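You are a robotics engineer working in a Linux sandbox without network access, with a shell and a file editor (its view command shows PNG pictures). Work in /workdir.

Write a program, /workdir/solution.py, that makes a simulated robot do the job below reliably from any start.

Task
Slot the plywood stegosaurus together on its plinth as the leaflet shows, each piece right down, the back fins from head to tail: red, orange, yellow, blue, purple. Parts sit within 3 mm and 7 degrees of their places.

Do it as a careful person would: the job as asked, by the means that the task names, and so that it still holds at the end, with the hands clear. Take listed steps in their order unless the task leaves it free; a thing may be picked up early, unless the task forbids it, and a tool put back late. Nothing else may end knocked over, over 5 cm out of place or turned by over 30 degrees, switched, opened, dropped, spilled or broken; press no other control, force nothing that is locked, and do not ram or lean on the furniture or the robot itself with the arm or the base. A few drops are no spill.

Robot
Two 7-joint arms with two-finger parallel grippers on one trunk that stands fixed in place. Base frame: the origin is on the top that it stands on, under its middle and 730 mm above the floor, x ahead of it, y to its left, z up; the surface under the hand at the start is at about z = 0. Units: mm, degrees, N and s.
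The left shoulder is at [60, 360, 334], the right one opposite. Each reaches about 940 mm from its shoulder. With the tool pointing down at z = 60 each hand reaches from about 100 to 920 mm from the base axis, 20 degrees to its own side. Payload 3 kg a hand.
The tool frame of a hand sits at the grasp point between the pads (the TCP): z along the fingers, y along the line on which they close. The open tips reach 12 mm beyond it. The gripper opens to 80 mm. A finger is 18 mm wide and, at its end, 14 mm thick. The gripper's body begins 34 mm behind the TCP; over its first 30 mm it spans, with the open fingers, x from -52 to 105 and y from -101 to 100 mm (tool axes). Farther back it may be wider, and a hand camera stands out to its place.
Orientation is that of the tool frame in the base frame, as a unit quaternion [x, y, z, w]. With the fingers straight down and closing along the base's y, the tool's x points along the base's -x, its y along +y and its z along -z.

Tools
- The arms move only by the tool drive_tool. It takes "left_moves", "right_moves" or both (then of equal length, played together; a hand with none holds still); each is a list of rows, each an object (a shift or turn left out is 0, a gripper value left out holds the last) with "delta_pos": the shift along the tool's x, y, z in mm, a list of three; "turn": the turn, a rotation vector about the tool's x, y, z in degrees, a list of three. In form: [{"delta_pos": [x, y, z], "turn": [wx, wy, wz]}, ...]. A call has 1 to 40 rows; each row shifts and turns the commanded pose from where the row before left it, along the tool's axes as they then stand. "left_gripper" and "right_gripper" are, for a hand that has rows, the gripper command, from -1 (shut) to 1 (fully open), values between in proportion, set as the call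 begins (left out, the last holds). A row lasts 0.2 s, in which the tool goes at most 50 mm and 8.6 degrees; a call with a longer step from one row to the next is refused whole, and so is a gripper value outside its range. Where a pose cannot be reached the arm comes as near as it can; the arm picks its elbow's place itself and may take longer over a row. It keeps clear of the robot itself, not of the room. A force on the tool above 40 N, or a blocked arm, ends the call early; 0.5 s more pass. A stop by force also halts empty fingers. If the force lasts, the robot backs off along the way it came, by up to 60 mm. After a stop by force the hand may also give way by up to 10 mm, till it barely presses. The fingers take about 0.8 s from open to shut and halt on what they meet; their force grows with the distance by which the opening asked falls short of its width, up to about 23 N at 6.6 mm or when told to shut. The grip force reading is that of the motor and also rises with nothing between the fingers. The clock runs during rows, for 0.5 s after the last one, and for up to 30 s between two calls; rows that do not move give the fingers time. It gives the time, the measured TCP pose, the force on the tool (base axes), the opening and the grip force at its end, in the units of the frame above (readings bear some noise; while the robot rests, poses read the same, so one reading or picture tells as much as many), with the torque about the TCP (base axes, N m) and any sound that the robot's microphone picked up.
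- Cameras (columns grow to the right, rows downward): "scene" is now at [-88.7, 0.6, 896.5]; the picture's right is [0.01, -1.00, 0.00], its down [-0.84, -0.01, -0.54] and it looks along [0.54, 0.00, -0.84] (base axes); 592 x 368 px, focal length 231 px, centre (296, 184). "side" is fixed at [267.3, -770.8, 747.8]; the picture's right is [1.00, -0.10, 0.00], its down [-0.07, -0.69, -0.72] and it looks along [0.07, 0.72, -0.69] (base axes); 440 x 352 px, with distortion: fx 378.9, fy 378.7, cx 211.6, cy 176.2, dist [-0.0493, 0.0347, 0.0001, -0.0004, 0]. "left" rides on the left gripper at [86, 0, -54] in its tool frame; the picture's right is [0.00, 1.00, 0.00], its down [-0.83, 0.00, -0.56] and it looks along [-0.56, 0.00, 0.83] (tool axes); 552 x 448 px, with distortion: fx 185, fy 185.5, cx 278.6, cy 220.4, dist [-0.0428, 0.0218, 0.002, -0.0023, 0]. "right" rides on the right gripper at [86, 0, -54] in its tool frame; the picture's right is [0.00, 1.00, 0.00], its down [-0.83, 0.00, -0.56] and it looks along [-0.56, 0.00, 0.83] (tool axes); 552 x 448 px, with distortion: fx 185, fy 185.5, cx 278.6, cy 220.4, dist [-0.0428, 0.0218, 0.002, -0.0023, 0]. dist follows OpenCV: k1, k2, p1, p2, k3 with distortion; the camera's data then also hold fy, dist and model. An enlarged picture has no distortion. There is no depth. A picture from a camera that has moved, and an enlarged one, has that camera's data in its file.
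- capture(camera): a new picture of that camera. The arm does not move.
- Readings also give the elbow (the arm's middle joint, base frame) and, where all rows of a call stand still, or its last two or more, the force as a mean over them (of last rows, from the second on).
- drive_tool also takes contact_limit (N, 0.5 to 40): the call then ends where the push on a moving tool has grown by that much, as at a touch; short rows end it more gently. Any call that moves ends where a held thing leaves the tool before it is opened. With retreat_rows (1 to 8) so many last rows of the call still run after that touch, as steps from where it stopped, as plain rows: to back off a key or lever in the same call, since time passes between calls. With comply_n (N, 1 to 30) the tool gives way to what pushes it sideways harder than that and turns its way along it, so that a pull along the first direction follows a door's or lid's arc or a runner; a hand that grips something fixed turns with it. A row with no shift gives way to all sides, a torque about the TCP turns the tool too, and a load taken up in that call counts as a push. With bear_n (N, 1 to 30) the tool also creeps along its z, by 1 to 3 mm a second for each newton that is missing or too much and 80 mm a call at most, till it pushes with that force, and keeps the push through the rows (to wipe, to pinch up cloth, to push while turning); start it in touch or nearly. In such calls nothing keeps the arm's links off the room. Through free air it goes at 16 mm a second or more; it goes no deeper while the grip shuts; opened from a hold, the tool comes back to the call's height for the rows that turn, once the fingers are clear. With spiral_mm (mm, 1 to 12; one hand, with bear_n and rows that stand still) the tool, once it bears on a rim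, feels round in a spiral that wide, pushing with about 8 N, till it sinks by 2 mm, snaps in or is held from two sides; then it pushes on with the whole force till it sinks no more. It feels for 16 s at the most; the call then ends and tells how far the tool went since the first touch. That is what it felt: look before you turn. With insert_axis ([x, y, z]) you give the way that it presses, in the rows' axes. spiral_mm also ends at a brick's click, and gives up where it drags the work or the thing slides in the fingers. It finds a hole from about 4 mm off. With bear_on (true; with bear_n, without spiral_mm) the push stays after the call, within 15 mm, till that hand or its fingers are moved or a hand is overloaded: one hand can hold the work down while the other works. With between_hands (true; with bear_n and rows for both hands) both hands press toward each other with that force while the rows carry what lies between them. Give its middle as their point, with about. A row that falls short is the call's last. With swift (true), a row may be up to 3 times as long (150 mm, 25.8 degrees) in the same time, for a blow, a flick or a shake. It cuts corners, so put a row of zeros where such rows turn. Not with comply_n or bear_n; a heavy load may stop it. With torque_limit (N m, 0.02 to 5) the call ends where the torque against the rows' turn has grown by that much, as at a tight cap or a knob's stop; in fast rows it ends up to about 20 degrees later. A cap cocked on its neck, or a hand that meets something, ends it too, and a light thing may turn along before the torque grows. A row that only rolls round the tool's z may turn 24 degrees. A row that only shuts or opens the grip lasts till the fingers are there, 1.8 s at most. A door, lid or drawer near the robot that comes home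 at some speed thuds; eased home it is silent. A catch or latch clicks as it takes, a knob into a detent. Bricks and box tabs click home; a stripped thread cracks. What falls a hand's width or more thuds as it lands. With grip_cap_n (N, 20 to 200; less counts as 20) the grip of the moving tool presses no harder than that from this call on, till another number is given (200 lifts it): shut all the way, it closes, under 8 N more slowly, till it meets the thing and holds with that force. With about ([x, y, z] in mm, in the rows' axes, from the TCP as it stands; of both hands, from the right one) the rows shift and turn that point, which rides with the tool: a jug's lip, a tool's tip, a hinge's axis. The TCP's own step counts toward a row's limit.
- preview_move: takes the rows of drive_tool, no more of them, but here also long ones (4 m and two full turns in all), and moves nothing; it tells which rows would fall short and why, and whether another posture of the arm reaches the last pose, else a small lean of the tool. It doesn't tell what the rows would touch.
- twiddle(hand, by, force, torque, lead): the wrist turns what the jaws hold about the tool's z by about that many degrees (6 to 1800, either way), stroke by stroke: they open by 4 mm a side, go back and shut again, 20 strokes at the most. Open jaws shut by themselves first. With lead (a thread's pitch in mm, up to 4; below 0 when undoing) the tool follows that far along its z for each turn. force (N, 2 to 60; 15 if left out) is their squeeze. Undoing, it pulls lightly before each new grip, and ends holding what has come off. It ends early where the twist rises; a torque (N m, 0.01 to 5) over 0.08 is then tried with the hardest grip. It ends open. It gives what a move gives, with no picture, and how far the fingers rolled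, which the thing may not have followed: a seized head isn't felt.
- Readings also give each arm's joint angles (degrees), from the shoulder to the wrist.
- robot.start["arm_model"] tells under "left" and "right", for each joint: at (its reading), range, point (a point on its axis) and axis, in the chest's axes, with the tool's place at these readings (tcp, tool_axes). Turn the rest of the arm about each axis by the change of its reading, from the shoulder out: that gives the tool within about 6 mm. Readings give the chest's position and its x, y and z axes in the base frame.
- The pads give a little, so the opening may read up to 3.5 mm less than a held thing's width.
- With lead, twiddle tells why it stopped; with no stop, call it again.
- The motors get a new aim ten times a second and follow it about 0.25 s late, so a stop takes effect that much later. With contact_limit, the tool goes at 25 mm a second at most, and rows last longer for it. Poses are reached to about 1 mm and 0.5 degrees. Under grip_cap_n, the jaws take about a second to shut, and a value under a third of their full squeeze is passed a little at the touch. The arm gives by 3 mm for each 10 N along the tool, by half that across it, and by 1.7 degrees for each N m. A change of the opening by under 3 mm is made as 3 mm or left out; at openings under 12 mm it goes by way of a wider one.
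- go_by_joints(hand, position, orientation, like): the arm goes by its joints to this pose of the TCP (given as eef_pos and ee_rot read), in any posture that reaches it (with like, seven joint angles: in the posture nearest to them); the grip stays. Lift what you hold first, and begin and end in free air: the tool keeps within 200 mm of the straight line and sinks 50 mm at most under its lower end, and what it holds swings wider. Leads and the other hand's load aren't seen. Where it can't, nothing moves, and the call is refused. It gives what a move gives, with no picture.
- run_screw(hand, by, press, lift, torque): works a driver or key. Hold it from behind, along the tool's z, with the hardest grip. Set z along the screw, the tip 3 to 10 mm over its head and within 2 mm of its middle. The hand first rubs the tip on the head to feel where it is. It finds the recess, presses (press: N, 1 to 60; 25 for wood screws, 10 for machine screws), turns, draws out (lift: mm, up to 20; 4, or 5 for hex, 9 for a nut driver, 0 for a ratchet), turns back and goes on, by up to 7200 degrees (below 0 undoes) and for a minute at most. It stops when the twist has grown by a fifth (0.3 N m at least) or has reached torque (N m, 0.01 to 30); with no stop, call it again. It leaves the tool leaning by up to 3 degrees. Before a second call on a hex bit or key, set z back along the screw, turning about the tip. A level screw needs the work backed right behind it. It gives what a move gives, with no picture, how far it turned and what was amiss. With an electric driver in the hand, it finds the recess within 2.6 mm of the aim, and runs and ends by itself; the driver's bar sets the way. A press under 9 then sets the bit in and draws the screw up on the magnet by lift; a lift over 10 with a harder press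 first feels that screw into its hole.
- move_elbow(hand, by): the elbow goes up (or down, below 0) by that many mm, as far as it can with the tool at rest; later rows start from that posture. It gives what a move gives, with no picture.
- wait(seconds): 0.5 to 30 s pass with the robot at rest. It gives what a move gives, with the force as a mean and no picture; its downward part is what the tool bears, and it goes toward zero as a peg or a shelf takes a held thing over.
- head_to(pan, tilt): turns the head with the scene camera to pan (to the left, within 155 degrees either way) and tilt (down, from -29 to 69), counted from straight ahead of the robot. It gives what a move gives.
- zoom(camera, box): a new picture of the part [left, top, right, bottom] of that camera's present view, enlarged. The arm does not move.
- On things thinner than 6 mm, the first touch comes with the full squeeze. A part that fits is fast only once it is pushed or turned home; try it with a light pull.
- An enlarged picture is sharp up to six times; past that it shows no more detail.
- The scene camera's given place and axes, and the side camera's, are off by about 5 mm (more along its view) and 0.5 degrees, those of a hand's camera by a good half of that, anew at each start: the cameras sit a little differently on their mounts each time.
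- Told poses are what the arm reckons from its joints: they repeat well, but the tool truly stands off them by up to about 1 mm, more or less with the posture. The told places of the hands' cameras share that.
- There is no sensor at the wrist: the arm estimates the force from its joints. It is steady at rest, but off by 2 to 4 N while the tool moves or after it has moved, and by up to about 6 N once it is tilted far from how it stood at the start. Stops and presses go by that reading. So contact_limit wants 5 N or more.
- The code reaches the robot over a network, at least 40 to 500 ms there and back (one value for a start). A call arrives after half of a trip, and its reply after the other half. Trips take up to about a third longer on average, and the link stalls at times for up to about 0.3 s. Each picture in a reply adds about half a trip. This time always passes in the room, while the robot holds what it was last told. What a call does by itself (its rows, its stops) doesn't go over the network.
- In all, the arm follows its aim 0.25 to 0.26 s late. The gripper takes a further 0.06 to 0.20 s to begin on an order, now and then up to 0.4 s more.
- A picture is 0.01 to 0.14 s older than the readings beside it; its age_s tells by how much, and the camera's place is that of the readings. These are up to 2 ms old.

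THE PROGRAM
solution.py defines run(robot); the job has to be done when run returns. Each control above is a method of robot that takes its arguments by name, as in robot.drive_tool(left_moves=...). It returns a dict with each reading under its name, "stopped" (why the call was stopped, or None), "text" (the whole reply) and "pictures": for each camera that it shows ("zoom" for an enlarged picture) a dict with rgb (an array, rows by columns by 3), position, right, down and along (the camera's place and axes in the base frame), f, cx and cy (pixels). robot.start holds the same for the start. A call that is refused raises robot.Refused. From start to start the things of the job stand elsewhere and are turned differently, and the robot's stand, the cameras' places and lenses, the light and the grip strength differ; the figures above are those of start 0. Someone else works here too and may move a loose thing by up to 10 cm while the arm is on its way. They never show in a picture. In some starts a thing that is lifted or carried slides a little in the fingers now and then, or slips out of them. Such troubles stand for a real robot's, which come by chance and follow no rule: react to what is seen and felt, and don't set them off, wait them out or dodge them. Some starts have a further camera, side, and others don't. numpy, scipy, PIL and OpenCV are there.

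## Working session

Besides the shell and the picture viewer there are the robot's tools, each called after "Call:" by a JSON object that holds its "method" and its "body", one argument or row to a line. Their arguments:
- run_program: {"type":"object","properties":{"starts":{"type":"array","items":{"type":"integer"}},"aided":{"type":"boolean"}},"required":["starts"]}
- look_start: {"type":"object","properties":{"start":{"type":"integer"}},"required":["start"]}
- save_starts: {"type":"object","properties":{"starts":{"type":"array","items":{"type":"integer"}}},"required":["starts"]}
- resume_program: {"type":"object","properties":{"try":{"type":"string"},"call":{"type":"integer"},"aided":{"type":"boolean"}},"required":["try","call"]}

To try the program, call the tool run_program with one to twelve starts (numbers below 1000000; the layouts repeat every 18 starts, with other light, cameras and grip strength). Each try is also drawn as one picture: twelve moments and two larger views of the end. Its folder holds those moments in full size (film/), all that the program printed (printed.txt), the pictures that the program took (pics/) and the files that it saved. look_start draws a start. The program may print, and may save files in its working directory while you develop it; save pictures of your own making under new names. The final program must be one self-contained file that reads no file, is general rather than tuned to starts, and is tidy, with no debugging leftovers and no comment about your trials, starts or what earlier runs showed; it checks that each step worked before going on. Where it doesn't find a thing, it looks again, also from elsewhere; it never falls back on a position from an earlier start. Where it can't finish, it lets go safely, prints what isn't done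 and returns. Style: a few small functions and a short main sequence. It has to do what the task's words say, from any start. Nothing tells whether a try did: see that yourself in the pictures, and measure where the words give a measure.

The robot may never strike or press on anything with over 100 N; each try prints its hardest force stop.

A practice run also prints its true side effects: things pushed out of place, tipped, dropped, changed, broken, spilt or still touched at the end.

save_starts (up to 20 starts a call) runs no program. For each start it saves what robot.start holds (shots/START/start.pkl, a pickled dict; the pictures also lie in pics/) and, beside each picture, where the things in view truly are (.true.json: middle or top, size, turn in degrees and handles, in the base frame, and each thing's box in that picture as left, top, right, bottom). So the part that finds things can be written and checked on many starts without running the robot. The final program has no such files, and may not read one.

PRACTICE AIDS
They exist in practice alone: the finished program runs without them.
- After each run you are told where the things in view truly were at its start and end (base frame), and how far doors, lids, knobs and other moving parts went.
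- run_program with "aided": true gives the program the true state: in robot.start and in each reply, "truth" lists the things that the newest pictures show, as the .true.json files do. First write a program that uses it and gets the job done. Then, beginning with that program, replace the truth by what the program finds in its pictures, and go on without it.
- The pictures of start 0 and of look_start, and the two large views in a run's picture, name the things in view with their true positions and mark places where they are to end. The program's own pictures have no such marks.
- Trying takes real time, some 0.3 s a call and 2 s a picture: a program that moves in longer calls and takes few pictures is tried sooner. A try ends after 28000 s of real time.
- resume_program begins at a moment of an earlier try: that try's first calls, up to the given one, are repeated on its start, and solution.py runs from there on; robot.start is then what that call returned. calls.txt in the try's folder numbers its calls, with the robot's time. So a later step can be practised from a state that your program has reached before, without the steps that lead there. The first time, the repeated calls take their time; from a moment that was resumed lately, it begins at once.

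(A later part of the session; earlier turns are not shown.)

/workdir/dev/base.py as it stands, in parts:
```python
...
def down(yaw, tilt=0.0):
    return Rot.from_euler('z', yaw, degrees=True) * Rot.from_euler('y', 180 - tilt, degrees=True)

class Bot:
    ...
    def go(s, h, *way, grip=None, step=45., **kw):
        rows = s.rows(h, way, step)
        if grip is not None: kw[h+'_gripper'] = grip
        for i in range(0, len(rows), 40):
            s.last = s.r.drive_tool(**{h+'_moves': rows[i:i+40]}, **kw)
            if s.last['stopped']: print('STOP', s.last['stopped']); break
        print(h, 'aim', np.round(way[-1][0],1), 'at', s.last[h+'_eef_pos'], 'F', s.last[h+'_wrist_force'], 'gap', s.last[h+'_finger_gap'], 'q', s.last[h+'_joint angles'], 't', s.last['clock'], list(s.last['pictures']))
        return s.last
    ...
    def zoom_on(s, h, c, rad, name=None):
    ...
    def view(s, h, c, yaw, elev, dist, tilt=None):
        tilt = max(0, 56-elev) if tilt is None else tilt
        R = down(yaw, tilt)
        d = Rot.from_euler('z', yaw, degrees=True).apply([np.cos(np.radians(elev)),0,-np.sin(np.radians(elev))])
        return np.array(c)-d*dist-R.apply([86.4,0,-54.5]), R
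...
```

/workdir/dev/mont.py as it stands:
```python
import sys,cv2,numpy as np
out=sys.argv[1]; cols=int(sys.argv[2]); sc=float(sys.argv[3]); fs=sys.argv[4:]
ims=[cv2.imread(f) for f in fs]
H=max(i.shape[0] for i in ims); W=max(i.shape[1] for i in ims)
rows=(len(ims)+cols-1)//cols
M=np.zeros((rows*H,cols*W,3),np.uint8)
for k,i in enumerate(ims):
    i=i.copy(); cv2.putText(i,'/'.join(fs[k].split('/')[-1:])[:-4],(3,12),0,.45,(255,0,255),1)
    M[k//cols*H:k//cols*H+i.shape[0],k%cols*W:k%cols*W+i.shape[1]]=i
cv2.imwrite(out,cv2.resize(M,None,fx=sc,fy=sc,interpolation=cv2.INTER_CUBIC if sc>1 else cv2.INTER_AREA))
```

View /workdir/pics/m.png

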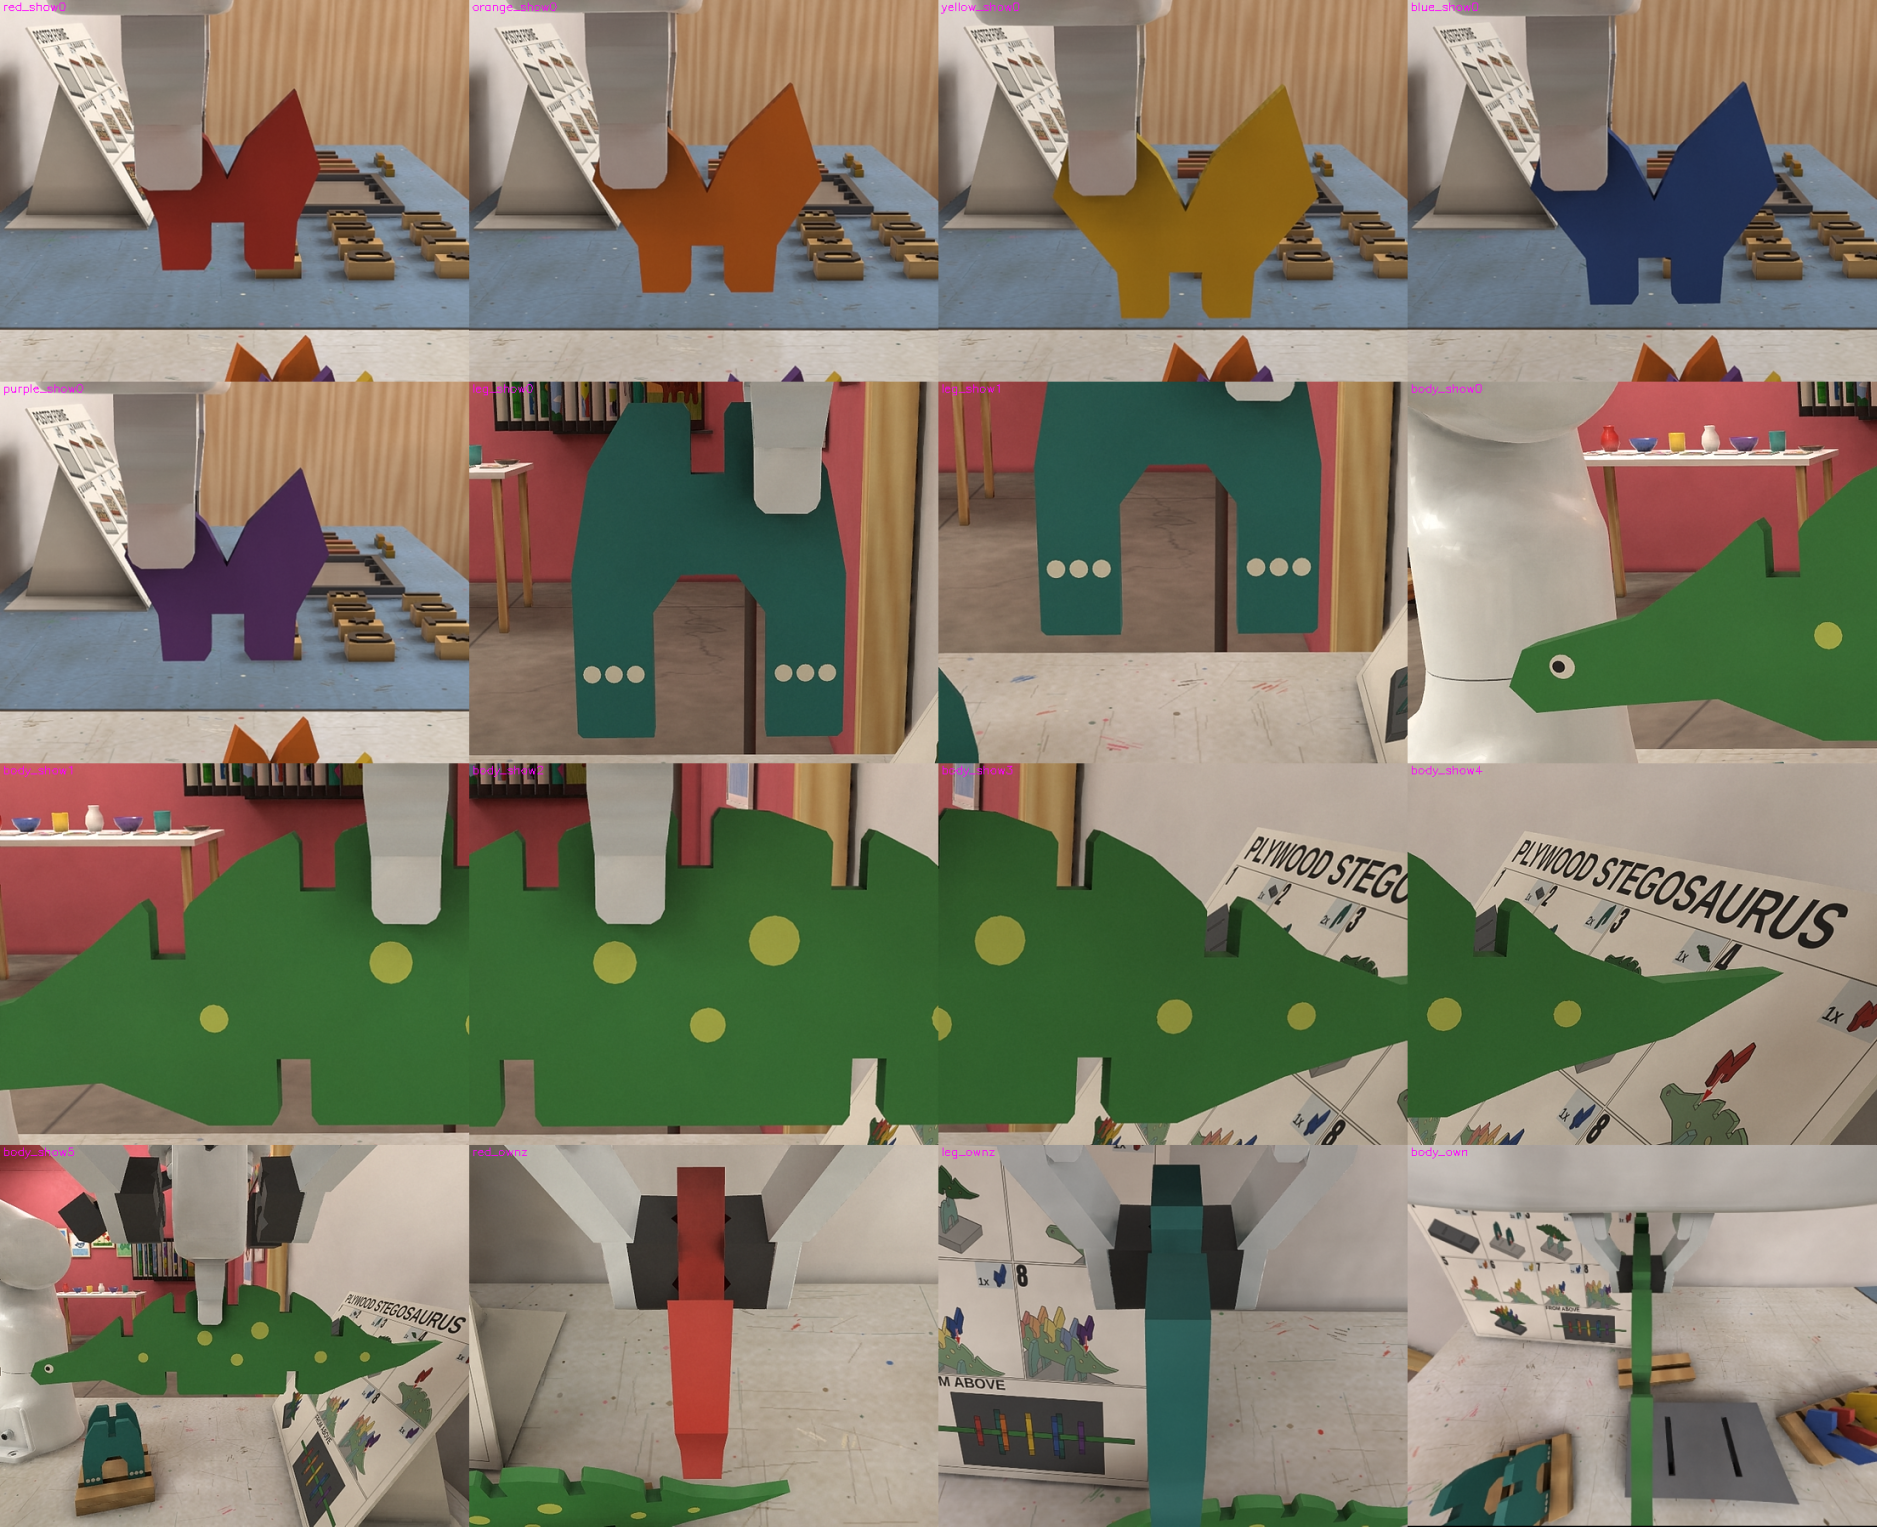

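```bash
cd /workdir; cat > dev/rect.py <<'EOF'
import pickle,cv2,numpy as np
def rect(p,org,ex,ez,xr,zr,s):
    xs=np.arange(xr[0],xr[1],1/s); zs=np.arange(zr[1],zr[0],-1/s)
    X=np.array(org)+xs[None,:,None]*np.array(ex)+zs[:,None,None]*np.array(ez)
    A=np.array([p['right'],p['down'],p['along']]); C=(X-p['position'])@A.T
    u=(C[...,:2]/C[...,2:]*p['f']+[p['cx'],p['cy']]).astype(np.float32)
    im=cv2.remap(p['rgb'][...,::-1].copy(),u[...,0],u[...,1],cv2.INTER_CUBIC)
    im=np.clip(im*1.3,0,255).astype(np.uint8)
    for x in range(int(np.ceil(xr[0]/10))*10,int(xr[1]),10):
        c=int((x-xr[0])*s); im[::3,c]=255; cv2.putText(im,str(x),(c+1,10),0,.4,(0,255,255))
    for z in range(int(np.ceil(zr[0]/10))*10,int(zr[1]),10):
        r=int((zr[1]-z)*s); im[min(r,len(im)-1),::3]=255; cv2.putText(im,str(z),(1,r-1),0,.4,(0,255,255))
    return im
if __name__=='__main__':
    L=lambda n:pickle.load(open(f'runs/004_start0/{n}.pkl','rb'))
    a=rect(L('yellow_show0'),[400-22.8,-95.5,250-.76*68],[1,0,0],[0,0,1],(-45,45),(-6,74),9)
    b=rect(L('leg_show0'),[400-22,45.5,290-81],[1,0,0],[0,0,1],(-48,48),(-6,106),6.43)
    cv2.imwrite('pics/m.png',np.hstack([a,b[:720]]))
    c=rect(L('body_show5'),[400,45.5,280-73],[1,0,0],[0,0,1],(-180,180),(-8,98),5)
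    for i in range(5):
        d=rect(L(f'body_show{i}'),[400,45.5,280-73],[1,0,0],[0,0,1],(-180,180),(-8,98),5)
        x=[-130,-70,0,70,130][i]; sl=slice(max(0,(x+180-(60 if i==0 else 35))*5),(x+180+(60 if i==4 else 35))*5)
        m=d[:,sl].min(2)>0; c[:,sl][m]=d[:,sl][m]
    cv2.imwrite('pics/m2.png',c)
EOF
python3 dev/rect.py
```

```text
(no output)
```

View /workdir/pics/m.png

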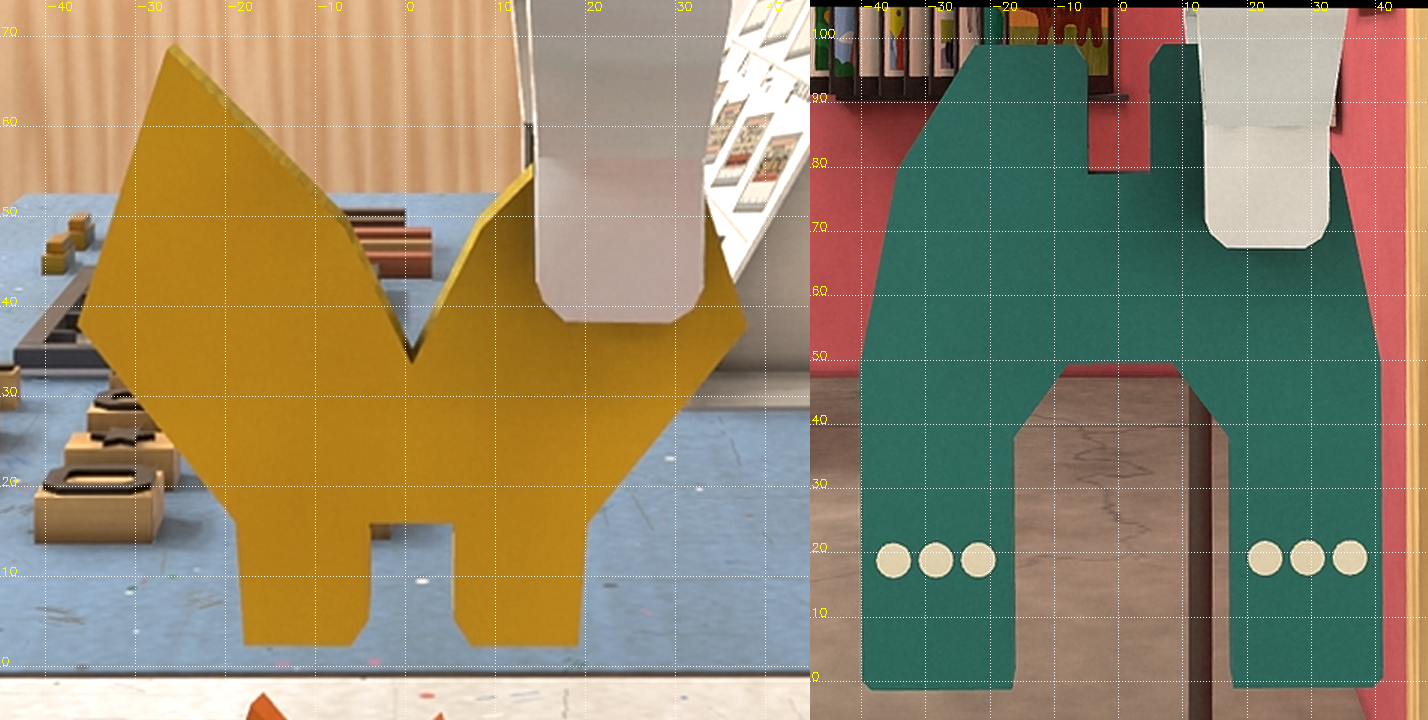

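View /workdir/pics/m2.png

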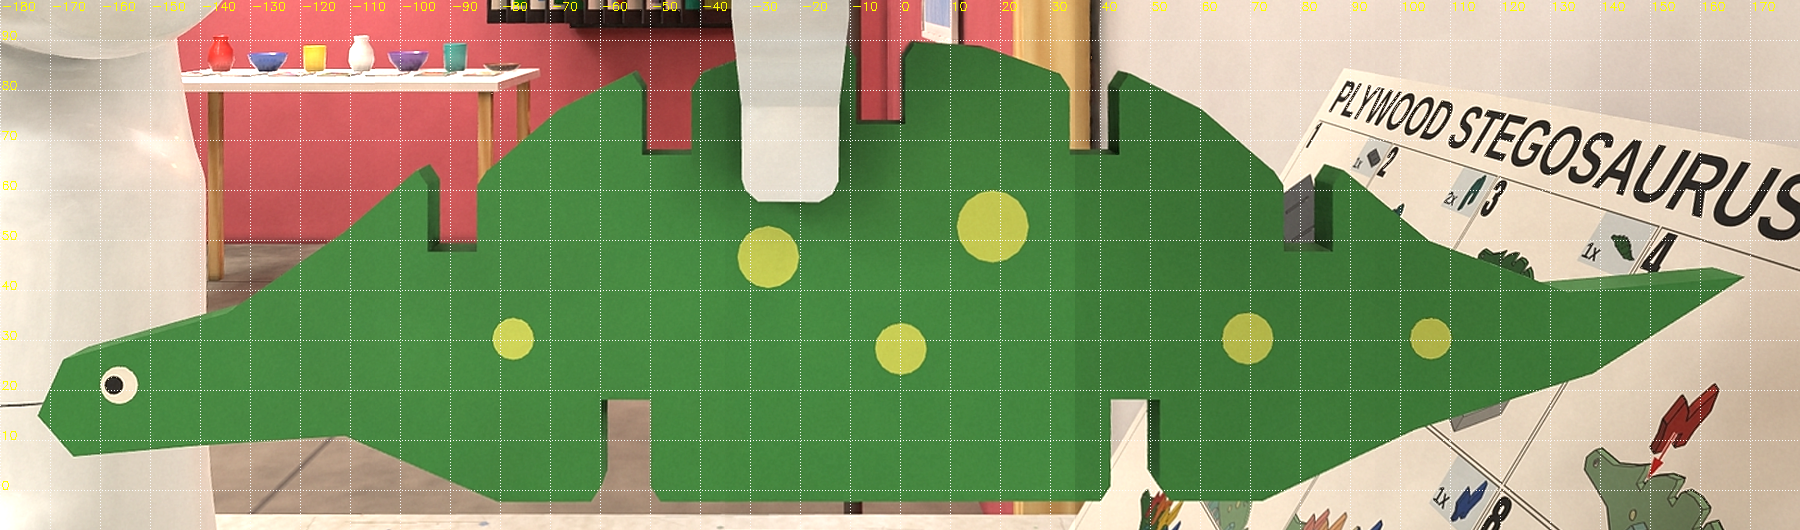

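```bash
cd /workdir; cat > dev/geo.py <<'EOF'
import pickle,cv2,numpy as np
from scipy.spatial.transform import Rotation as Rot
from scipy.optimize import least_squares
H=4.5
def cam(p): return np.array(p['position'],float),np.array([p['right'],p['down'],p['along']],float),p['f'],np.array([p['cx'],p['cy']])
def proj(c,X):
    C=(X-c[0])@c[1].T; return C[...,:2]/C[...,2:]*c[2]+c[3]
def ccw(P):
    P=np.array(P,float); a=np.sum(P[:,0]*np.roll(P[:,1],-1)-P[:,1]*np.roll(P[:,0],-1)); assert a>0; return P
def edges(P,eye,sp):
    """samples as (i0,s0,i1,s1,t)"""
    n=len(P); D=np.roll(P,-1,0)-P; N=np.c_[D[:,1],-D[:,0]]/np.linalg.norm(D,axis=1)[:,None]
    out=[];off=[]
    fr=((eye[[0,2]]-P)*N).sum(1)>0
    for i in range(n):
        j=(i+1)%n; L=np.linalg.norm(D[i]); k=max(2,int(L/sp))
        for s in(-1,1):
            if fr[i] or s*eye[1]>H:
                if fr[i] and s*eye[1]>H and False: continue
                for t in np.linspace(min(.3,.8/L),1-min(.3,.8/L),k): out.append((i,s,j,s,t)); off.append([N[i,0],s,N[i,1]])
        if (fr[i] or fr[i-1]) and N[i]@N[i-1]<.95:
            m=N[i]+N[i-1]; m/=np.linalg.norm(m)
            for t in np.linspace(.15,.85,6): out.append((i,-1,i,1,t)); off.append([m[0],0,m[1]])
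    E=np.array(out); X,_=pts(P,E); X=X+.1*np.array(off)
    return E[~blocked(P,X,eye)]
def pts(P,E):
    i,j=E[:,0].astype(int),E[:,2].astype(int)
    a=np.c_[P[i,0],E[:,1]*H,P[i,1]]; b=np.c_[P[j,0],E[:,3]*H,P[j,1]]
    return a+(b-a)*E[:,4:5],(b-a)/np.linalg.norm(b-a,axis=1)[:,None]
def blocked(P,X,eye):
    d=eye-X; dy=np.where(abs(d[:,1])<1e-9,1e-9,d[:,1])
    t=np.sort(np.c_[(-H-X[:,1])/dy,(H-X[:,1])/dy],1); t0=np.maximum(t[:,0],0); t1=np.minimum(t[:,1],1)
    o=X[:,[0,2]]; v=d[:,[0,2]]; D=np.roll(P,-1,0)-P; W=P[None]-o[:,None]
    den=v[:,None,0]*D[None,:,1]-v[:,None,1]*D[None,:,0]+1e-12
    a=(W[...,0]*D[:,1]-W[...,1]*D[:,0])/den; b=(W[...,0]*v[:,None,1]-W[...,1]*v[:,None,0])/den
    hit=(b>=0)&(b<1)
    return (t1>t0)&((hit&(a>t0[:,None])&(a<t1[:,None])).any(1)|((hit&(a>t0[:,None])).sum(1)%2==1))
def search(img,u,n,L):
    s=np.arange(-L-1,L+1.01,.5); t=np.c_[-n[:,1],n[:,0]]
    pr=0
    for k in(-1.5,0,1.5):
        q=(u[:,None]+s[None,:,None]*n[:,None]+k*t[:,None]).astype(np.float32)
        pr=pr+cv2.remap(img,q[...,0],q[...,1],cv2.INTER_CUBIC,borderMode=cv2.BORDER_REPLICATE)/3
    g=np.linalg.norm(pr[:,2:]-pr[:,:-2],axis=2); s=s[1:-1]
    pk=np.zeros_like(g); pk[:,1:-1]=np.where((g[:,1:-1]>=g[:,2:])&(g[:,1:-1]>g[:,:-2]),g[:,1:-1],0)
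    k=np.clip((pk*np.exp(-(s/L)**2)).argmax(1),1,len(s)-2); r=np.arange(len(u))
    a,b,c=g[r,k-1],g[r,k],g[r,k+1]
    d=s[k]+.25*(a-c)/np.minimum(a-2*b+c,-1e-6)
    return d,pk[r,k]
def solve(make,x0,sig,views,name,Ls=(10,6,4,3,2,2)):
    """views: list of (pic,R,p,poseid,mask fn). Each pose id has 6 free params."""
    ids=sorted({v[3] for v in views}); n=len(x0)
    x=np.r_[x0,np.zeros(6*len(ids))]; xs=x.copy(); sig=np.r_[sig,np.tile([10,10,10,.1,.1,.1],len(ids))]
    imgs=[cv2.GaussianBlur(v[0]['rgb'].astype(np.float32),(0,0),.7) for v in views]
    def pose(v,x):
        d=x[n+6*ids.index(v[3]):][:6]; return (Rot.from_rotvec(d[3:])*v[1]).as_matrix(),v[2]+d[:3]
    for it,L in enumerate(Ls):
        P=make(x[:n]); obs=[]
        for v,img in zip(views,imgs):
            c=cam(v[0]); R,p=pose(v,x); E=edges(P,(c[0]-p)@R,1.2); X,T=pts(P,E)
            u=proj(c,X@R.T+p); t=proj(c,(X+.1*T)@R.T+p)-u; t/=np.linalg.norm(t,axis=1)[:,None]; nn=np.c_[t[:,1],-t[:,0]]
            d,g=search(img,u,nn,L); ok=(g>5)&(u>6).all(1)&(u<np.array(img.shape[1::-1])-6).all(1)&v[4](X)
            obs.append((E[ok],(u+d[:,None]*nn)[ok],nn[ok],np.minimum(g[ok]/20,1)))
        def res(x):
            P=make(x[:n]); r=[]
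            for v,(E,u,nn,w) in zip(views,obs):
                R,p=pose(v,x); r.append(((proj(cam(v[0]),pts(P,E)[0]@R.T+p)-u)*nn).sum(1)*w/(.12*L))
            return np.r_[np.concatenate(r),(x-xs)/(sig if it>0 else np.r_[sig[:n]*.05,sig[n:]])]
        x=least_squares(res,x,loss='cauchy',max_nfev=25,x_scale=np.minimum(sig,1)).x
    r=res(x); print(name,'median px',np.median(abs(r))*.12*L,len(r)); print(np.round(x[n:].reshape(-1,6)*[1,1,1,57.3,57.3,57.3],2))
    P=make(x[:n]); ims=[]
    for v,o in zip(views,obs):
        im=cv2.resize(v[0]['rgb'][:448,:,::-1],None,fx=1.5,fy=1.5); R,p=pose(v,x)
        for q in proj(cam(v[0]),pts(P,o[0])[0]@R.T+p): cv2.circle(im,(int((q[0]+.5)*1.5),int((q[1]+.5)*1.5)),1,(255,0,255),-1)
        ims.append(im[::-1,::-1])
    while len(ims)%2: ims.append(ims[0]*0)
    cv2.imwrite(f'pics/geo_{name}.png',np.vstack([np.hstack(ims[i:i+2]) for i in range(0,len(ims),2)]))
    return x[:n]
L4=lambda n:pickle.load(open(f'runs/004_start0/{n}.pkl','rb'))
L3=lambda n:pickle.load(open(f'runs/003_start0/{n}.pkl','rb'))
Z=lambda a:Rot.from_euler('z',a,degrees=True)
def sym(h):
    h=np.array(h,float); m=h[::-1]*[-1,1]
    return ccw(np.r_[h,m[abs(m[:,0])>1e-6]])
if __name__=='__main__':
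    np.set_printoptions(suppress=True,linewidth=170)
    import sys
    if 'leg' in sys.argv:
        h=np.array([(8.5,50),(16.6,38.5),(16.6,0),(38.8,0),(40,1.2),(40,50),(34,79),(22,99),(6.8,99),(4.8,96),(4.8,79)],float)
        sig=np.full(h.shape,1.); sig[[4,5],0]=.003; sig[[2,3,7,8],1]=.003
        V=[(L4('leg_show0'),Z(0),np.array([378,51.5,208.5]),0,lambda X:(X[:,0]<10)|(X[:,2]<64)),(L4('leg_show1'),Z(0),np.array([378,51.5,208.5]),0,lambda X:(X[:,0]<10)|(X[:,2]<64))]
        print(np.round(solve(lambda x:sym(x.reshape(-1,2)),h.ravel(),sig.ravel(),V,'leg').reshape(-1,2),2).tolist())
    if 'fin' in sys.argv:
        for col,W,Ht,dz in [('red',53,51,1.3),('orange',65,60,1.7),('yellow',76,68,2),('blue',71,64,1.7),('purple',58,55,1.4)]:
            k=W/76; up=lambda z:14+(z-14)*(Ht-14)/54
            h=np.array([(4.8,14),(4.8,3),(6.8,0),(19,0),(20,14),(38*k,up(36.5)),(27.5*k,Ht),(7.5*k,up(47.5)),(0,up(32))],float)
            sig=np.full(h.shape,1.); sig[8,0]=1e-9; sig[[2,3],1]=.003; sig[3,0]=.003
            V=[(L4(col+'_show0'),Z(0),np.array([400-.3*W+.5,-106,250-.76*Ht+dz-1]),0,lambda X:(X[:,0]<.3*W-13)|(X[:,2]<.76*Ht-17))]
            def mk(x):
                x=x.reshape(-1,2).copy(); x[8,0]=0; return sym(x)
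            print(np.round(solve(mk,h.ravel(),sig.ravel(),V,col).reshape(-1,2),2).tolist())
    if 'body' in sys.argv:
        P=np.array([(-165,16.7),(-158.5,8.7),(-105,12.7),(-75,0),(-56.8,0),(-54.8,3),(-54.8,20),(-45.2,20),(-45.2,3),(-43.2,0),(43.2,0),(45.2,3),(45.2,20),(54.8,20),(54.8,3),(56.8,0),(75,0),(105,13.7),(140,25),(170,44),(135,41),(108,51),(90.8,64),(88.8,61.5),(88.8,48.8),(79.2,48.8),(79.2,62),(77.2,65),(63,77),(48.8,83.7),(46.8,81),(46.8,67.8),(37.2,67.8),(37.2,81),(35.2,84),(20,89),(6.8,90),(4.8,87),(4.8,73.9),(-4.8,73.9),(-4.8,87),(-6.8,90),(-20,89),(-35.2,84),(-37.2,81),(-37.2,67.8),(-46.8,67.8),(-46.8,81),(-48.8,83.7),(-63,77),(-77.2,65),(-79.2,62),(-79.2,48.8),(-88.8,48.8),(-88.8,61.5),(-90.8,64),(-112,47),(-128,36.7),(-160,27.5)],float)
        sig=np.full(P.shape,1.); sig[[3,4,9,10,15,16],1]=.003; sig[[6,13],0]=.003
        V=[(L4(f'body_show{i}'),Z(0),np.array([395.7,54,205.]),0,lambda X:(abs(X[:,0]+18)>15)|(X[:,2]<55)) for i in range(5)]
        V+=[(L3(n),Z(-83),np.array([426,16.,12]),1,lambda X:X[:,2]>22) for n in('bo0','bos0')]
        print(np.round(solve(lambda x:ccw(x.reshape(-1,2)),P.ravel(),sig.ravel(),V,'body',Ls=(16,10,6,4,3,2)).reshape(-1,2),2).tolist())
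EOF
time python3 dev/geo.py leg fin body
```

```text
leg median px 0.15363842345514717 806
[[ 0.5  -4.97  0.7  -0.16 -0.36 -0.03]]
[[7.98, 49.95], [16.35, 38.8], [17.05, 0.0], [38.49, 0.0], [40.0, 1.53], [40.0, 50.0], [34.0, 80.06], [22.03, 99.0], [7.41, 99.0], [4.77, 96.56], [4.9, 78.98]]
red median px 0.0638881816711094 218
[[-1.08  1.68  1.54  9.55  0.29  0.83]]
[[4.75, 13.65], [4.91, 2.94], [6.81, 0.0], [19.0, -0.0], [20.15, 13.6], [26.99, 29.23], [19.7, 52.42], [5.35, 38.19], [-0.0, 27.44]]
orange median px 0.06361797673984756 258
[[-0.58  1.61  1.06 10.55  0.16  0.21]]
[[4.66, 13.61], [4.95, 2.79], [6.85, 0.0], [19.0, -0.0], [20.18, 13.59], [33.37, 32.72], [24.57, 61.35], [6.64, 43.59], [0.0, 30.43]]
yellow median px 0.08070322982734811 278
[[ 0.09  0.06 -1.62 11.25  0.19 -0.34]]
[[4.8, 13.45], [4.9, 2.95], [6.82, -0.0], [19.0, 0.0], [20.21, 13.53], [39.14, 35.65], [29.05, 69.36], [7.79, 48.44], [-0.0, 33.04]]
blue median px 0.0600283285537235 261
[[-1.29  0.9   0.23 10.65  0.55 -0.23]]
[[4.74, 13.56], [4.86, 3.0], [6.81, -0.0], [19.0, 0.0], [20.19, 13.58], [36.19, 34.28], [26.78, 65.31], [7.28, 46.04], [0.0, 31.84]]
purple median px 0.06381299576059729 221
[[ 0.44 -0.23  1.07  9.84  0.4   0.39]]
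[[4.81, 13.67], [4.89, 3.04], [6.79, 0.0], [19.0, -0.0], [20.15, 13.63], [29.78, 30.75], [21.81, 56.3], [6.12, 40.79], [0.0, 29.05]]
body median px 0.10144654284741386 3328
[[-0.05 -9.14  1.79 -0.16  0.01  0.18]
 [ 2.5  -1.9  -0.12  0.05  0.36 -0.56]]
[[-165.02, 16.95], [-158.24, 9.26], [-105.04, 13.0], [-74.94, -0.0], [-56.81, 0.0], [-54.79, 3.0], [-54.8, 19.97], [-45.13, 19.97], [-45.12, 2.96], [-43.12, -0.0], [43.12, 0.0], [45.12, 3.01], [45.15, 20.0], [54.8, 19.96], [54.8, 2.81], [56.83, 0.0], [74.93, -0.0], [104.97, 13.99], [139.93, 24.97], [169.9, 43.93], [134.98, 40.96], [107.87, 51.01], [90.93, 64.94], [88.84, 61.92], [88.82, 48.93], [79.19, 48.96], [79.15, 61.93], [77.35, 64.6], [62.95, 76.96], [48.87, 83.98], [46.84, 80.93], [46.84, 67.96], [37.17, 67.97], [37.18, 80.88], [35.6, 83.73], [20.96, 88.95], [6.87, 89.99], [4.8, 86.92], [4.87, 73.94], [-4.88, 73.96], [-4.55, 86.24], [-6.47, 89.97], [-20.95, 88.97], [-35.21, 83.88], [-37.13, 80.98], [-37.16, 67.93], [-46.85, 67.96], [-46.84, 80.94], [-48.89, 84.02], [-62.91, 76.96], [-77.31, 64.66], [-79.13, 61.89], [-79.14, 48.98], [-88.82, 48.97], [-88.8, 61.87], [-90.89, 64.94], [-105.31, 52.67], [-127.96, 36.98], [-159.95, 28.0]]
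real	0m14.382s
user	0m25.362s
sys	0m0.267s
```

```bash
cd /workdir; sed -i 's/np.tile(\[10,10,10,.1,.1,.1\],len(ids))/np.tile([10,10,10,.0003,.01,.001],len(ids))/' dev/geo.py; sed -i "s/np.array(\[400-.3\*W+.5,-106,250-.76\*Ht+dz-1\])/np.array([400-.3*W+.5,-105,250-.76*Ht+dz-1])/" dev/geo.py; python3 dev/geo.py leg fin; python3 dev/mont.py pics/m.png 1 1 pics/geo_leg.png pics/geo_yellow.png
```

```text
leg median px 0.15528493807713073 806
[[ 0.5  -4.92  0.69 -0.   -0.36 -0.01]]
[[7.98, 49.98], [16.34, 38.83], [17.06, -0.0], [38.5, 0.0], [40.0, 1.51], [40.0, 49.97], [33.97, 80.09], [22.02, 99.0], [7.37, 99.0], [4.77, 96.69], [4.9, 78.99]]
red median px 0.06324668830717894 242
[[-1.09  0.55  2.27  0.    0.28  0.65]]
[[4.68, 13.98], [4.85, 3.01], [6.84, 0.0], [19.0, -0.0], [19.99, 13.97], [26.53, 29.6], [19.47, 51.42], [5.05, 36.94], [0.0, 26.31]]
orange median px 0.0629316774790281 282
[[-0.6   0.4   1.84  0.    0.21 -0.06]]
[[4.59, 14.01], [4.88, 2.96], [6.87, 0.0], [19.0, -0.0], [20.02, 14.01], [32.65, 33.24], [24.0, 60.09], [6.64, 42.74], [-0.0, 29.37]]
yellow median px 0.07074535203649607 313
[[ 0.12 -1.04 -0.75 -0.    0.17 -0.01]]
[[4.8, 13.93], [4.87, 2.98], [6.86, -0.0], [19.0, 0.0], [20.02, 14.02], [38.14, 36.34], [28.0, 67.82], [7.78, 47.52], [0.0, 31.91]]
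blue median px 0.06178141431208895 294
[[-1.26 -0.27  1.03  0.    0.56 -0.  ]]
[[4.69, 14.0], [4.83, 3.04], [6.86, -0.0], [19.0, 0.0], [20.01, 14.03], [35.36, 34.9], [25.97, 63.92], [7.03, 44.86], [-0.0, 30.59]]
purple median px 0.054992857505487325 234
[[ 0.41 -1.27  1.84  0.    0.42 -0.  ]]
[[4.8, 14.02], [4.86, 2.97], [6.85, 0.0], [19.0, -0.0], [19.97, 14.01], [29.25, 31.23], [21.48, 55.26], [5.78, 39.55], [0.0, 27.64]]
```

View /workdir/pics/m.png

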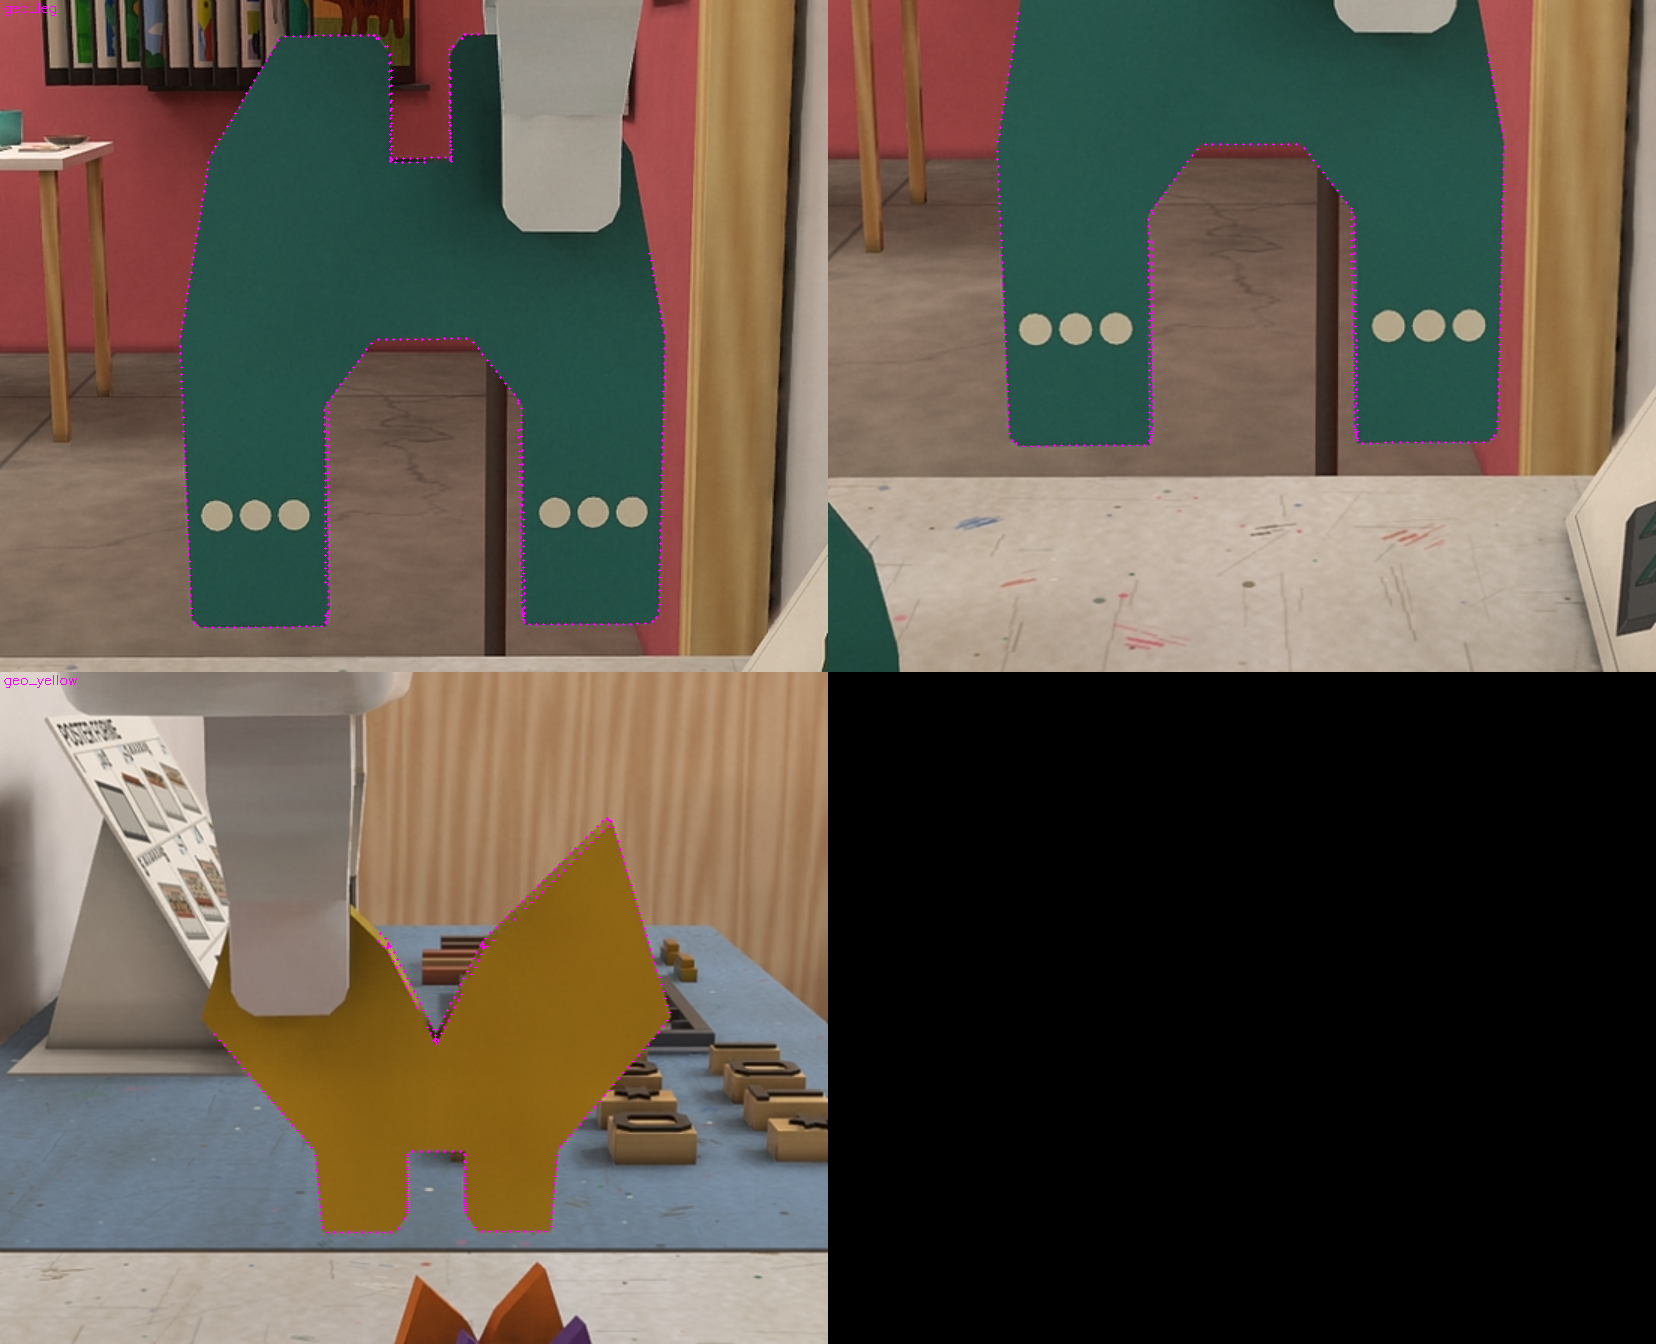

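```bash
cd /workdir; cat > dev/kin.py <<'EOF'
import pickle,json,glob,numpy as np
from scipy.spatial.transform import Rotation as Rot
def truth(i):
    T={}
    for f in glob.glob(f'/workdir/shots/{i}/pics/*.true.json'):
        for t in json.load(open(f))['things']: T[(t['name'],tuple(t['centre']))]=t
    return list(T.values())
PL={0:(290,-50),3:(240,-100),8:(290,50),11:(290,0)}
class Arm:
    def __init__(s,start,h):
        m=start['arm_model'][h]; c=np.array(start['chest position'])
        s.at=np.radians(m['at']); s.lo,s.hi=np.radians(m['range']).T
        s.pt=np.array(m['point'])+c; s.ax=np.array(m['axis']); s.ax/=np.linalg.norm(s.ax,axis=1)[:,None]
        s.tcp=np.array(m['tcp'])+c; s.R=np.array(m['tool_axes']).T
        s.K=np.cross(np.eye(3)[None],s.ax[:,None])
    def fk(s,q):
        n=len(q); R=np.tile(np.eye(3),(n,1,1)); t=np.zeros((n,3)); P=[];A=[]
        for j in range(7):
            P.append(R@s.pt[j]+t); A.append(R@s.ax[j]); a=(q[:,j]-s.at[j])[:,None,None]
            R=R@(np.eye(3)+np.sin(a)*s.K[j]+(1-np.cos(a))*(s.K[j]@s.K[j])); t=P[-1]-R@s.pt[j]
        return R@s.tcp+t,R@s.R,np.stack(P,1),np.stack(A,1)
    def ik(s,p,R,q,it=40,m=0.03):
        for _ in range(it):
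            x,Q,P,A=s.fk(q)
            e=np.c_[(p-x)/300,Rot.from_matrix(R@Q.transpose(0,2,1)).as_rotvec()]
            J=np.concatenate([np.cross(A,x[:,None]-P)/300,A],2)
            d=(J@np.linalg.solve(J.transpose(0,2,1)@J+1e-3*np.eye(6),e[...,None]))[...,0]
            q=np.clip(q+d*np.minimum(1,.5/(abs(d).max(1,keepdims=True)+1e-9)),s.lo+m,s.hi-m)
        return q,np.linalg.norm(e,axis=1)<2e-3
def tool(yaw,lean=0):
    return (Rot.from_euler('z',yaw,degrees=True)*Rot.from_euler('y',180+lean,degrees=True)).as_matrix()
if __name__=='__main__':
    np.set_printoptions(suppress=True,linewidth=170,precision=0)
    st=pickle.load(open('shots/0/start.pkl','rb')); rng=np.random.default_rng(0)
    a=Arm(st,'right')
    print(np.degrees(a.at), a.fk(np.radians([[-68.1,-37.3,108.2,165.5,88.2,35.1,-60.4]]))[0])
    for p in [(240,-320,55),(240,-320,150),(235,-420,55),(310,-234,150)]:
      for lean in (-20,0,20,40,55):
        q,ok=a.ik(np.array(p),tool(0,lean),rng.uniform(a.lo,a.hi,(600,7)),60)
        q=q[ok]; mg=np.degrees(np.minimum(q-a.lo,a.hi-q)[:,:6]).min(1); x,Q,P,A=a.fk(q)
        good=(P[:,3,2]>200)
        o=np.argsort(-np.where(good,mg,-1))[:2]
        print(p,lean,len(q),*[f'\n      m{mg[k]:.0f} q{np.degrees(q[k])} elb{P[k,3]} wr{P[k,4]}' for k in o])
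EOF
python3 dev/kin.py
```

```text
[ -0.  -9.  -0. 135.  -0.  54.  -0.] [[ 336. -290.   50.]]
(240, -320, 55) -20 0
(240, -320, 55) 0 48 
      m10 q[  22.   10.  -21.  164. -153.   -8. -205.] elb[ 191. -338.  632.] wr[ 320. -357.  262.] 
      m10 q[   2.   10.   22.  164.  152.   -8. -128.] elb[ 187. -324.  633.] wr[ 295. -251.  262.]
(240, -320, 55) 20 82 
      m3 q[ -25.   29.   40.  150.  152.  -30. -139.] elb[ 271. -401.  580.] wr[ 373. -262.  227.] 
      m3 q[ -26.   29.   41.  150.  151.  -30. -138.] elb[ 271. -403.  579.] wr[ 372. -261.  227.]
(240, -320, 55) 40 298 
      m15 q[-68. -83. 106. 159.  73. 106. -48.] elb[ 16. -37. 348.] wr[ 328. -254.  251.] 
      m15 q[-68. -83. 106. 159.  73. 105. -48.] elb[ 17. -37. 351.] wr[ 328. -255.  251.]
(240, -320, 55) 55 276 
      m25 q[-82. -74. 111. 149.  59. 104. -47.] elb[ 94. -40. 393.] wr[ 375. -256.  223.] 
      m24 q[-83. -72. 111. 150.  58. 102. -46.] elb[ 98. -43. 404.] wr[ 374. -257.  224.]
(240, -320, 150) -20 0
(240, -320, 150) 0 20 
      m3 q[ -34.  -15.   38.  164. -161.  -29. -194.] elb[  73. -307.  656.] wr[ 326. -341.  357.] 
      m3 q[-111.   18.  134.  165.  154.  -30. -132.] elb[ 100. -420.  652.] wr[ 299. -255.  357.]
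(240, -320, 150) 20 0
(240, -320, 150) 40 299 
      m14 q[-65. -84.  87. 160.  56. 113. -50.] elb[ -0. -41. 369.] wr[ 330. -253.  345.] 
      m14 q[-65. -84.  87. 160.  56. 113. -50.] elb[ -0. -41. 373.] wr[ 329. -253.  345.]
(240, -320, 150) 55 304 
      m22 q[-75. -76.  94. 152.  47. 114. -50.] elb[ 59. -41. 406.] wr[ 377. -253.  315.] 
      m22 q[105.  77. -86. 152.  47. 115. -51.] elb[ 58. -40. 398.] wr[ 378. -252.  314.]
(235, -420, 55) -20 0
(235, -420, 55) 0 19 
      m10 q[ -29.   10.   22.  164.  152.   -8. -160.] elb[ 188. -396.  632.] wr[ 318. -390.  262.] 
      m10 q[ -30.   10.   24.  164.  150.   -8. -157.] elb[ 187. -396.  633.] wr[ 316. -386.  262.]
(235, -420, 55) 20 6 
      m3 q[ -35.   26.   29.  151.  150.  -30. -157.] elb[ 249. -445.  586.] wr[ 382. -386.  222.] 
      m2 q[ -22.   24.   13.  149.  162.  -28. -172.] elb[ 255. -418.  589.] wr[ 388. -408.  220.]
(235, -420, 55) 40 292 
      m15 q[-115.   82.   75.  159.  -74.  106.   45.] elb[  -3. -680.  357.] wr[ 320. -482.  254.] 
      m15 q[  65.  -81. -105.  159.  -73.  105.   44.] elb[  -1. -680.  364.] wr[ 320. -481.  254.]
(235, -420, 55) 55 280 
      m24 q[-101.   74.   70.  150.  -61.  106.   45.] elb[  74. -681.  391.] wr[ 369. -482.  225.] 
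      m24 q[  79.  -72. -111.  150.  -60.  104.   44.] elb[  79. -679.  403.] wr[ 368. -481.  226.]
(310, -234, 150) -20 63 
      m14 q[   0.  -10.   46.  160.  150.  -15. -105.] elb[  62. -301.  655.] wr[ 261. -149.  352.] 
      m13 q[  -1.  -10.   47.  160.  151.  -15. -106.] elb[  62. -300.  655.] wr[ 262. -149.  353.]
(310, -234, 150) 0 165 
      m4 q[145.  94. -95. 170.  86.  95. -25.] elb[-151. -111.  318.] wr[ 230. -197.  357.] 
      m4 q[145.  94. -95. 170.  86.  95. -25.] elb[-151. -111.  319.] wr[ 230. -197.  357.]
(310, -234, 150) 20 268 
      m16 q[127.  81. -97. 158.  70. 102. -31.] elb[-61. -62. 392.] wr[ 310. -188.  370.] 
      m16 q[-53. -81.  83. 158.  70. 102. -31.] elb[-61. -63. 393.] wr[ 310. -188.  370.]
(310, -234, 150) 40 281 
      m28 q[112.  70. -91. 146.  56. 108. -33.] elb[ 27. -54. 443.] wr[ 386. -186.  356.] 
      m28 q[112.  70. -91. 146.  56. 108. -33.] elb[ 27. -55. 445.] wr[ 386. -187.  356.]
(310, -234, 150) 55 293 
      m37 q[100.  62. -83. 137.  47. 113. -31.] elb[ 91. -66. 473.] wr[ 437. -188.  330.] 
      m36 q[100.  59. -82. 138.  46. 111. -30.] elb[ 95. -74. 488.] wr[ 436. -190.  331.]
```

```bash
cd /workdir; cat dev/base.py > solution.py; cat >> solution.py <<'EOF'

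def run(robot):
    b = Bot(robot)
    def J(h, p, R, like=None):
        t0 = b.last['clock']
        try:
            kw = {} if like is None else dict(like=like)
            b.last = robot.go_by_joints(hand=h, position=list(map(float,p)), orientation=list(map(float,R.as_quat())), **kw)
            print('J', p, b.last[h+'_eef_pos'], b.last[h+'_ee_rot'], b.last[h+'_joint angles'], b.last['stopped'], round(b.last['clock']-t0,1), b.last[h+'_wrist_force'])
        except robot.Refused as e: print('REF', p, e)
    def D(h, d, n=1, **kw):
        t0 = b.last['clock']; p0 = b.pose(h)[0]
        R = b.pose(h)[1]
        b.last = robot.drive_tool(**{h+'_moves': [{'delta_pos': list(map(float, R.inv().apply(d)/n))}]*n}, **kw)
        print('D', d, np.round(b.pose(h)[0]-p0,2), b.last[h+'_eef_pos'], b.last[h+'_ee_rot'], b.last[h+'_joint angles'], b.last['stopped'], round(b.last['clock']-t0,1), b.last[h+'_wrist_force'])
    b.go('left', ([500, 37, 400], down(0)), ([420, 200, 350], down(-90, 20)), b.view('left', [380,-100,300], -90, 2, 380))
    J('right', [380,-100,260], down(0))
    print(b.last['text'])
    b.zoom_on('left', [370,-100,310], 130, 'hand0')
    b.zoom_on('left', [380,-100,290], 60, 'hand1')
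    J('right', [380,-100,260], down(90))
    b.zoom_on('left', [380,-100,290], 130, 'hand2')
    b.zoom_on('right', [380,-100,260], 60, 'fing80')
    b.zoom_on('right', [340,-100,260], 10, 'fing80z')
    D('right', [0,0,0], 5, right_gripper=-0.45)
    b.zoom_on('left', [380,-100,280], 60, 'hand3')
    b.zoom_on('right', [380,-100,260], 40, 'fing22')
    J('left', [330,600,350], down(0))
    J('right', [310,-134,200], down(0))
    for d in ([0,0,0],[0,0,0],[.3,0,0],[.3,0,0],[.3,0,0],[-.3,0,0],[-.3,0,0],[-.3,0,0],[0,.3,0],[0,.3,0],[0,.3,0],[0,-.3,0],[0,-.3,0],[0,-.3,0]): D('right', d)
    for i in range(4): D('right', [0,0,-10], 4)
    for i in range(2): D('right', [0,0,20], 4)
    J('right', [310,-234,200], down(0,-55), [100.,62,-83,137,47,113,-31])
    J('right', [310,-234,200], down(0,-55), [-80.,-62,97,137,47,113,-31])
    J('right', [310,-234,200], down(0,-55), [-70.,62,83,137,-47,113,31])
    J('right', [240,-320,150], down(0,-55), [-100.,74,70,150,-61,106,45])
    for i in range(2): D('right', [0,0,-10], 4)
    D('right', [0,0,20], 2)
    J('right', [330,-320,200], down(180), [0.,10,22,160,150,-8,20])
    J('right', [240,-320,130], down(180), [2.,10,22,164,152,-8,52])
    for i in range(2): D('right', [0,0,-5], 4)
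    D('right', [100,0,60], 6)
    J('right', [400,-320,250], down(0), [0.,-30,0,160,0,50,0])
EOF
```

```text
(no output)
```

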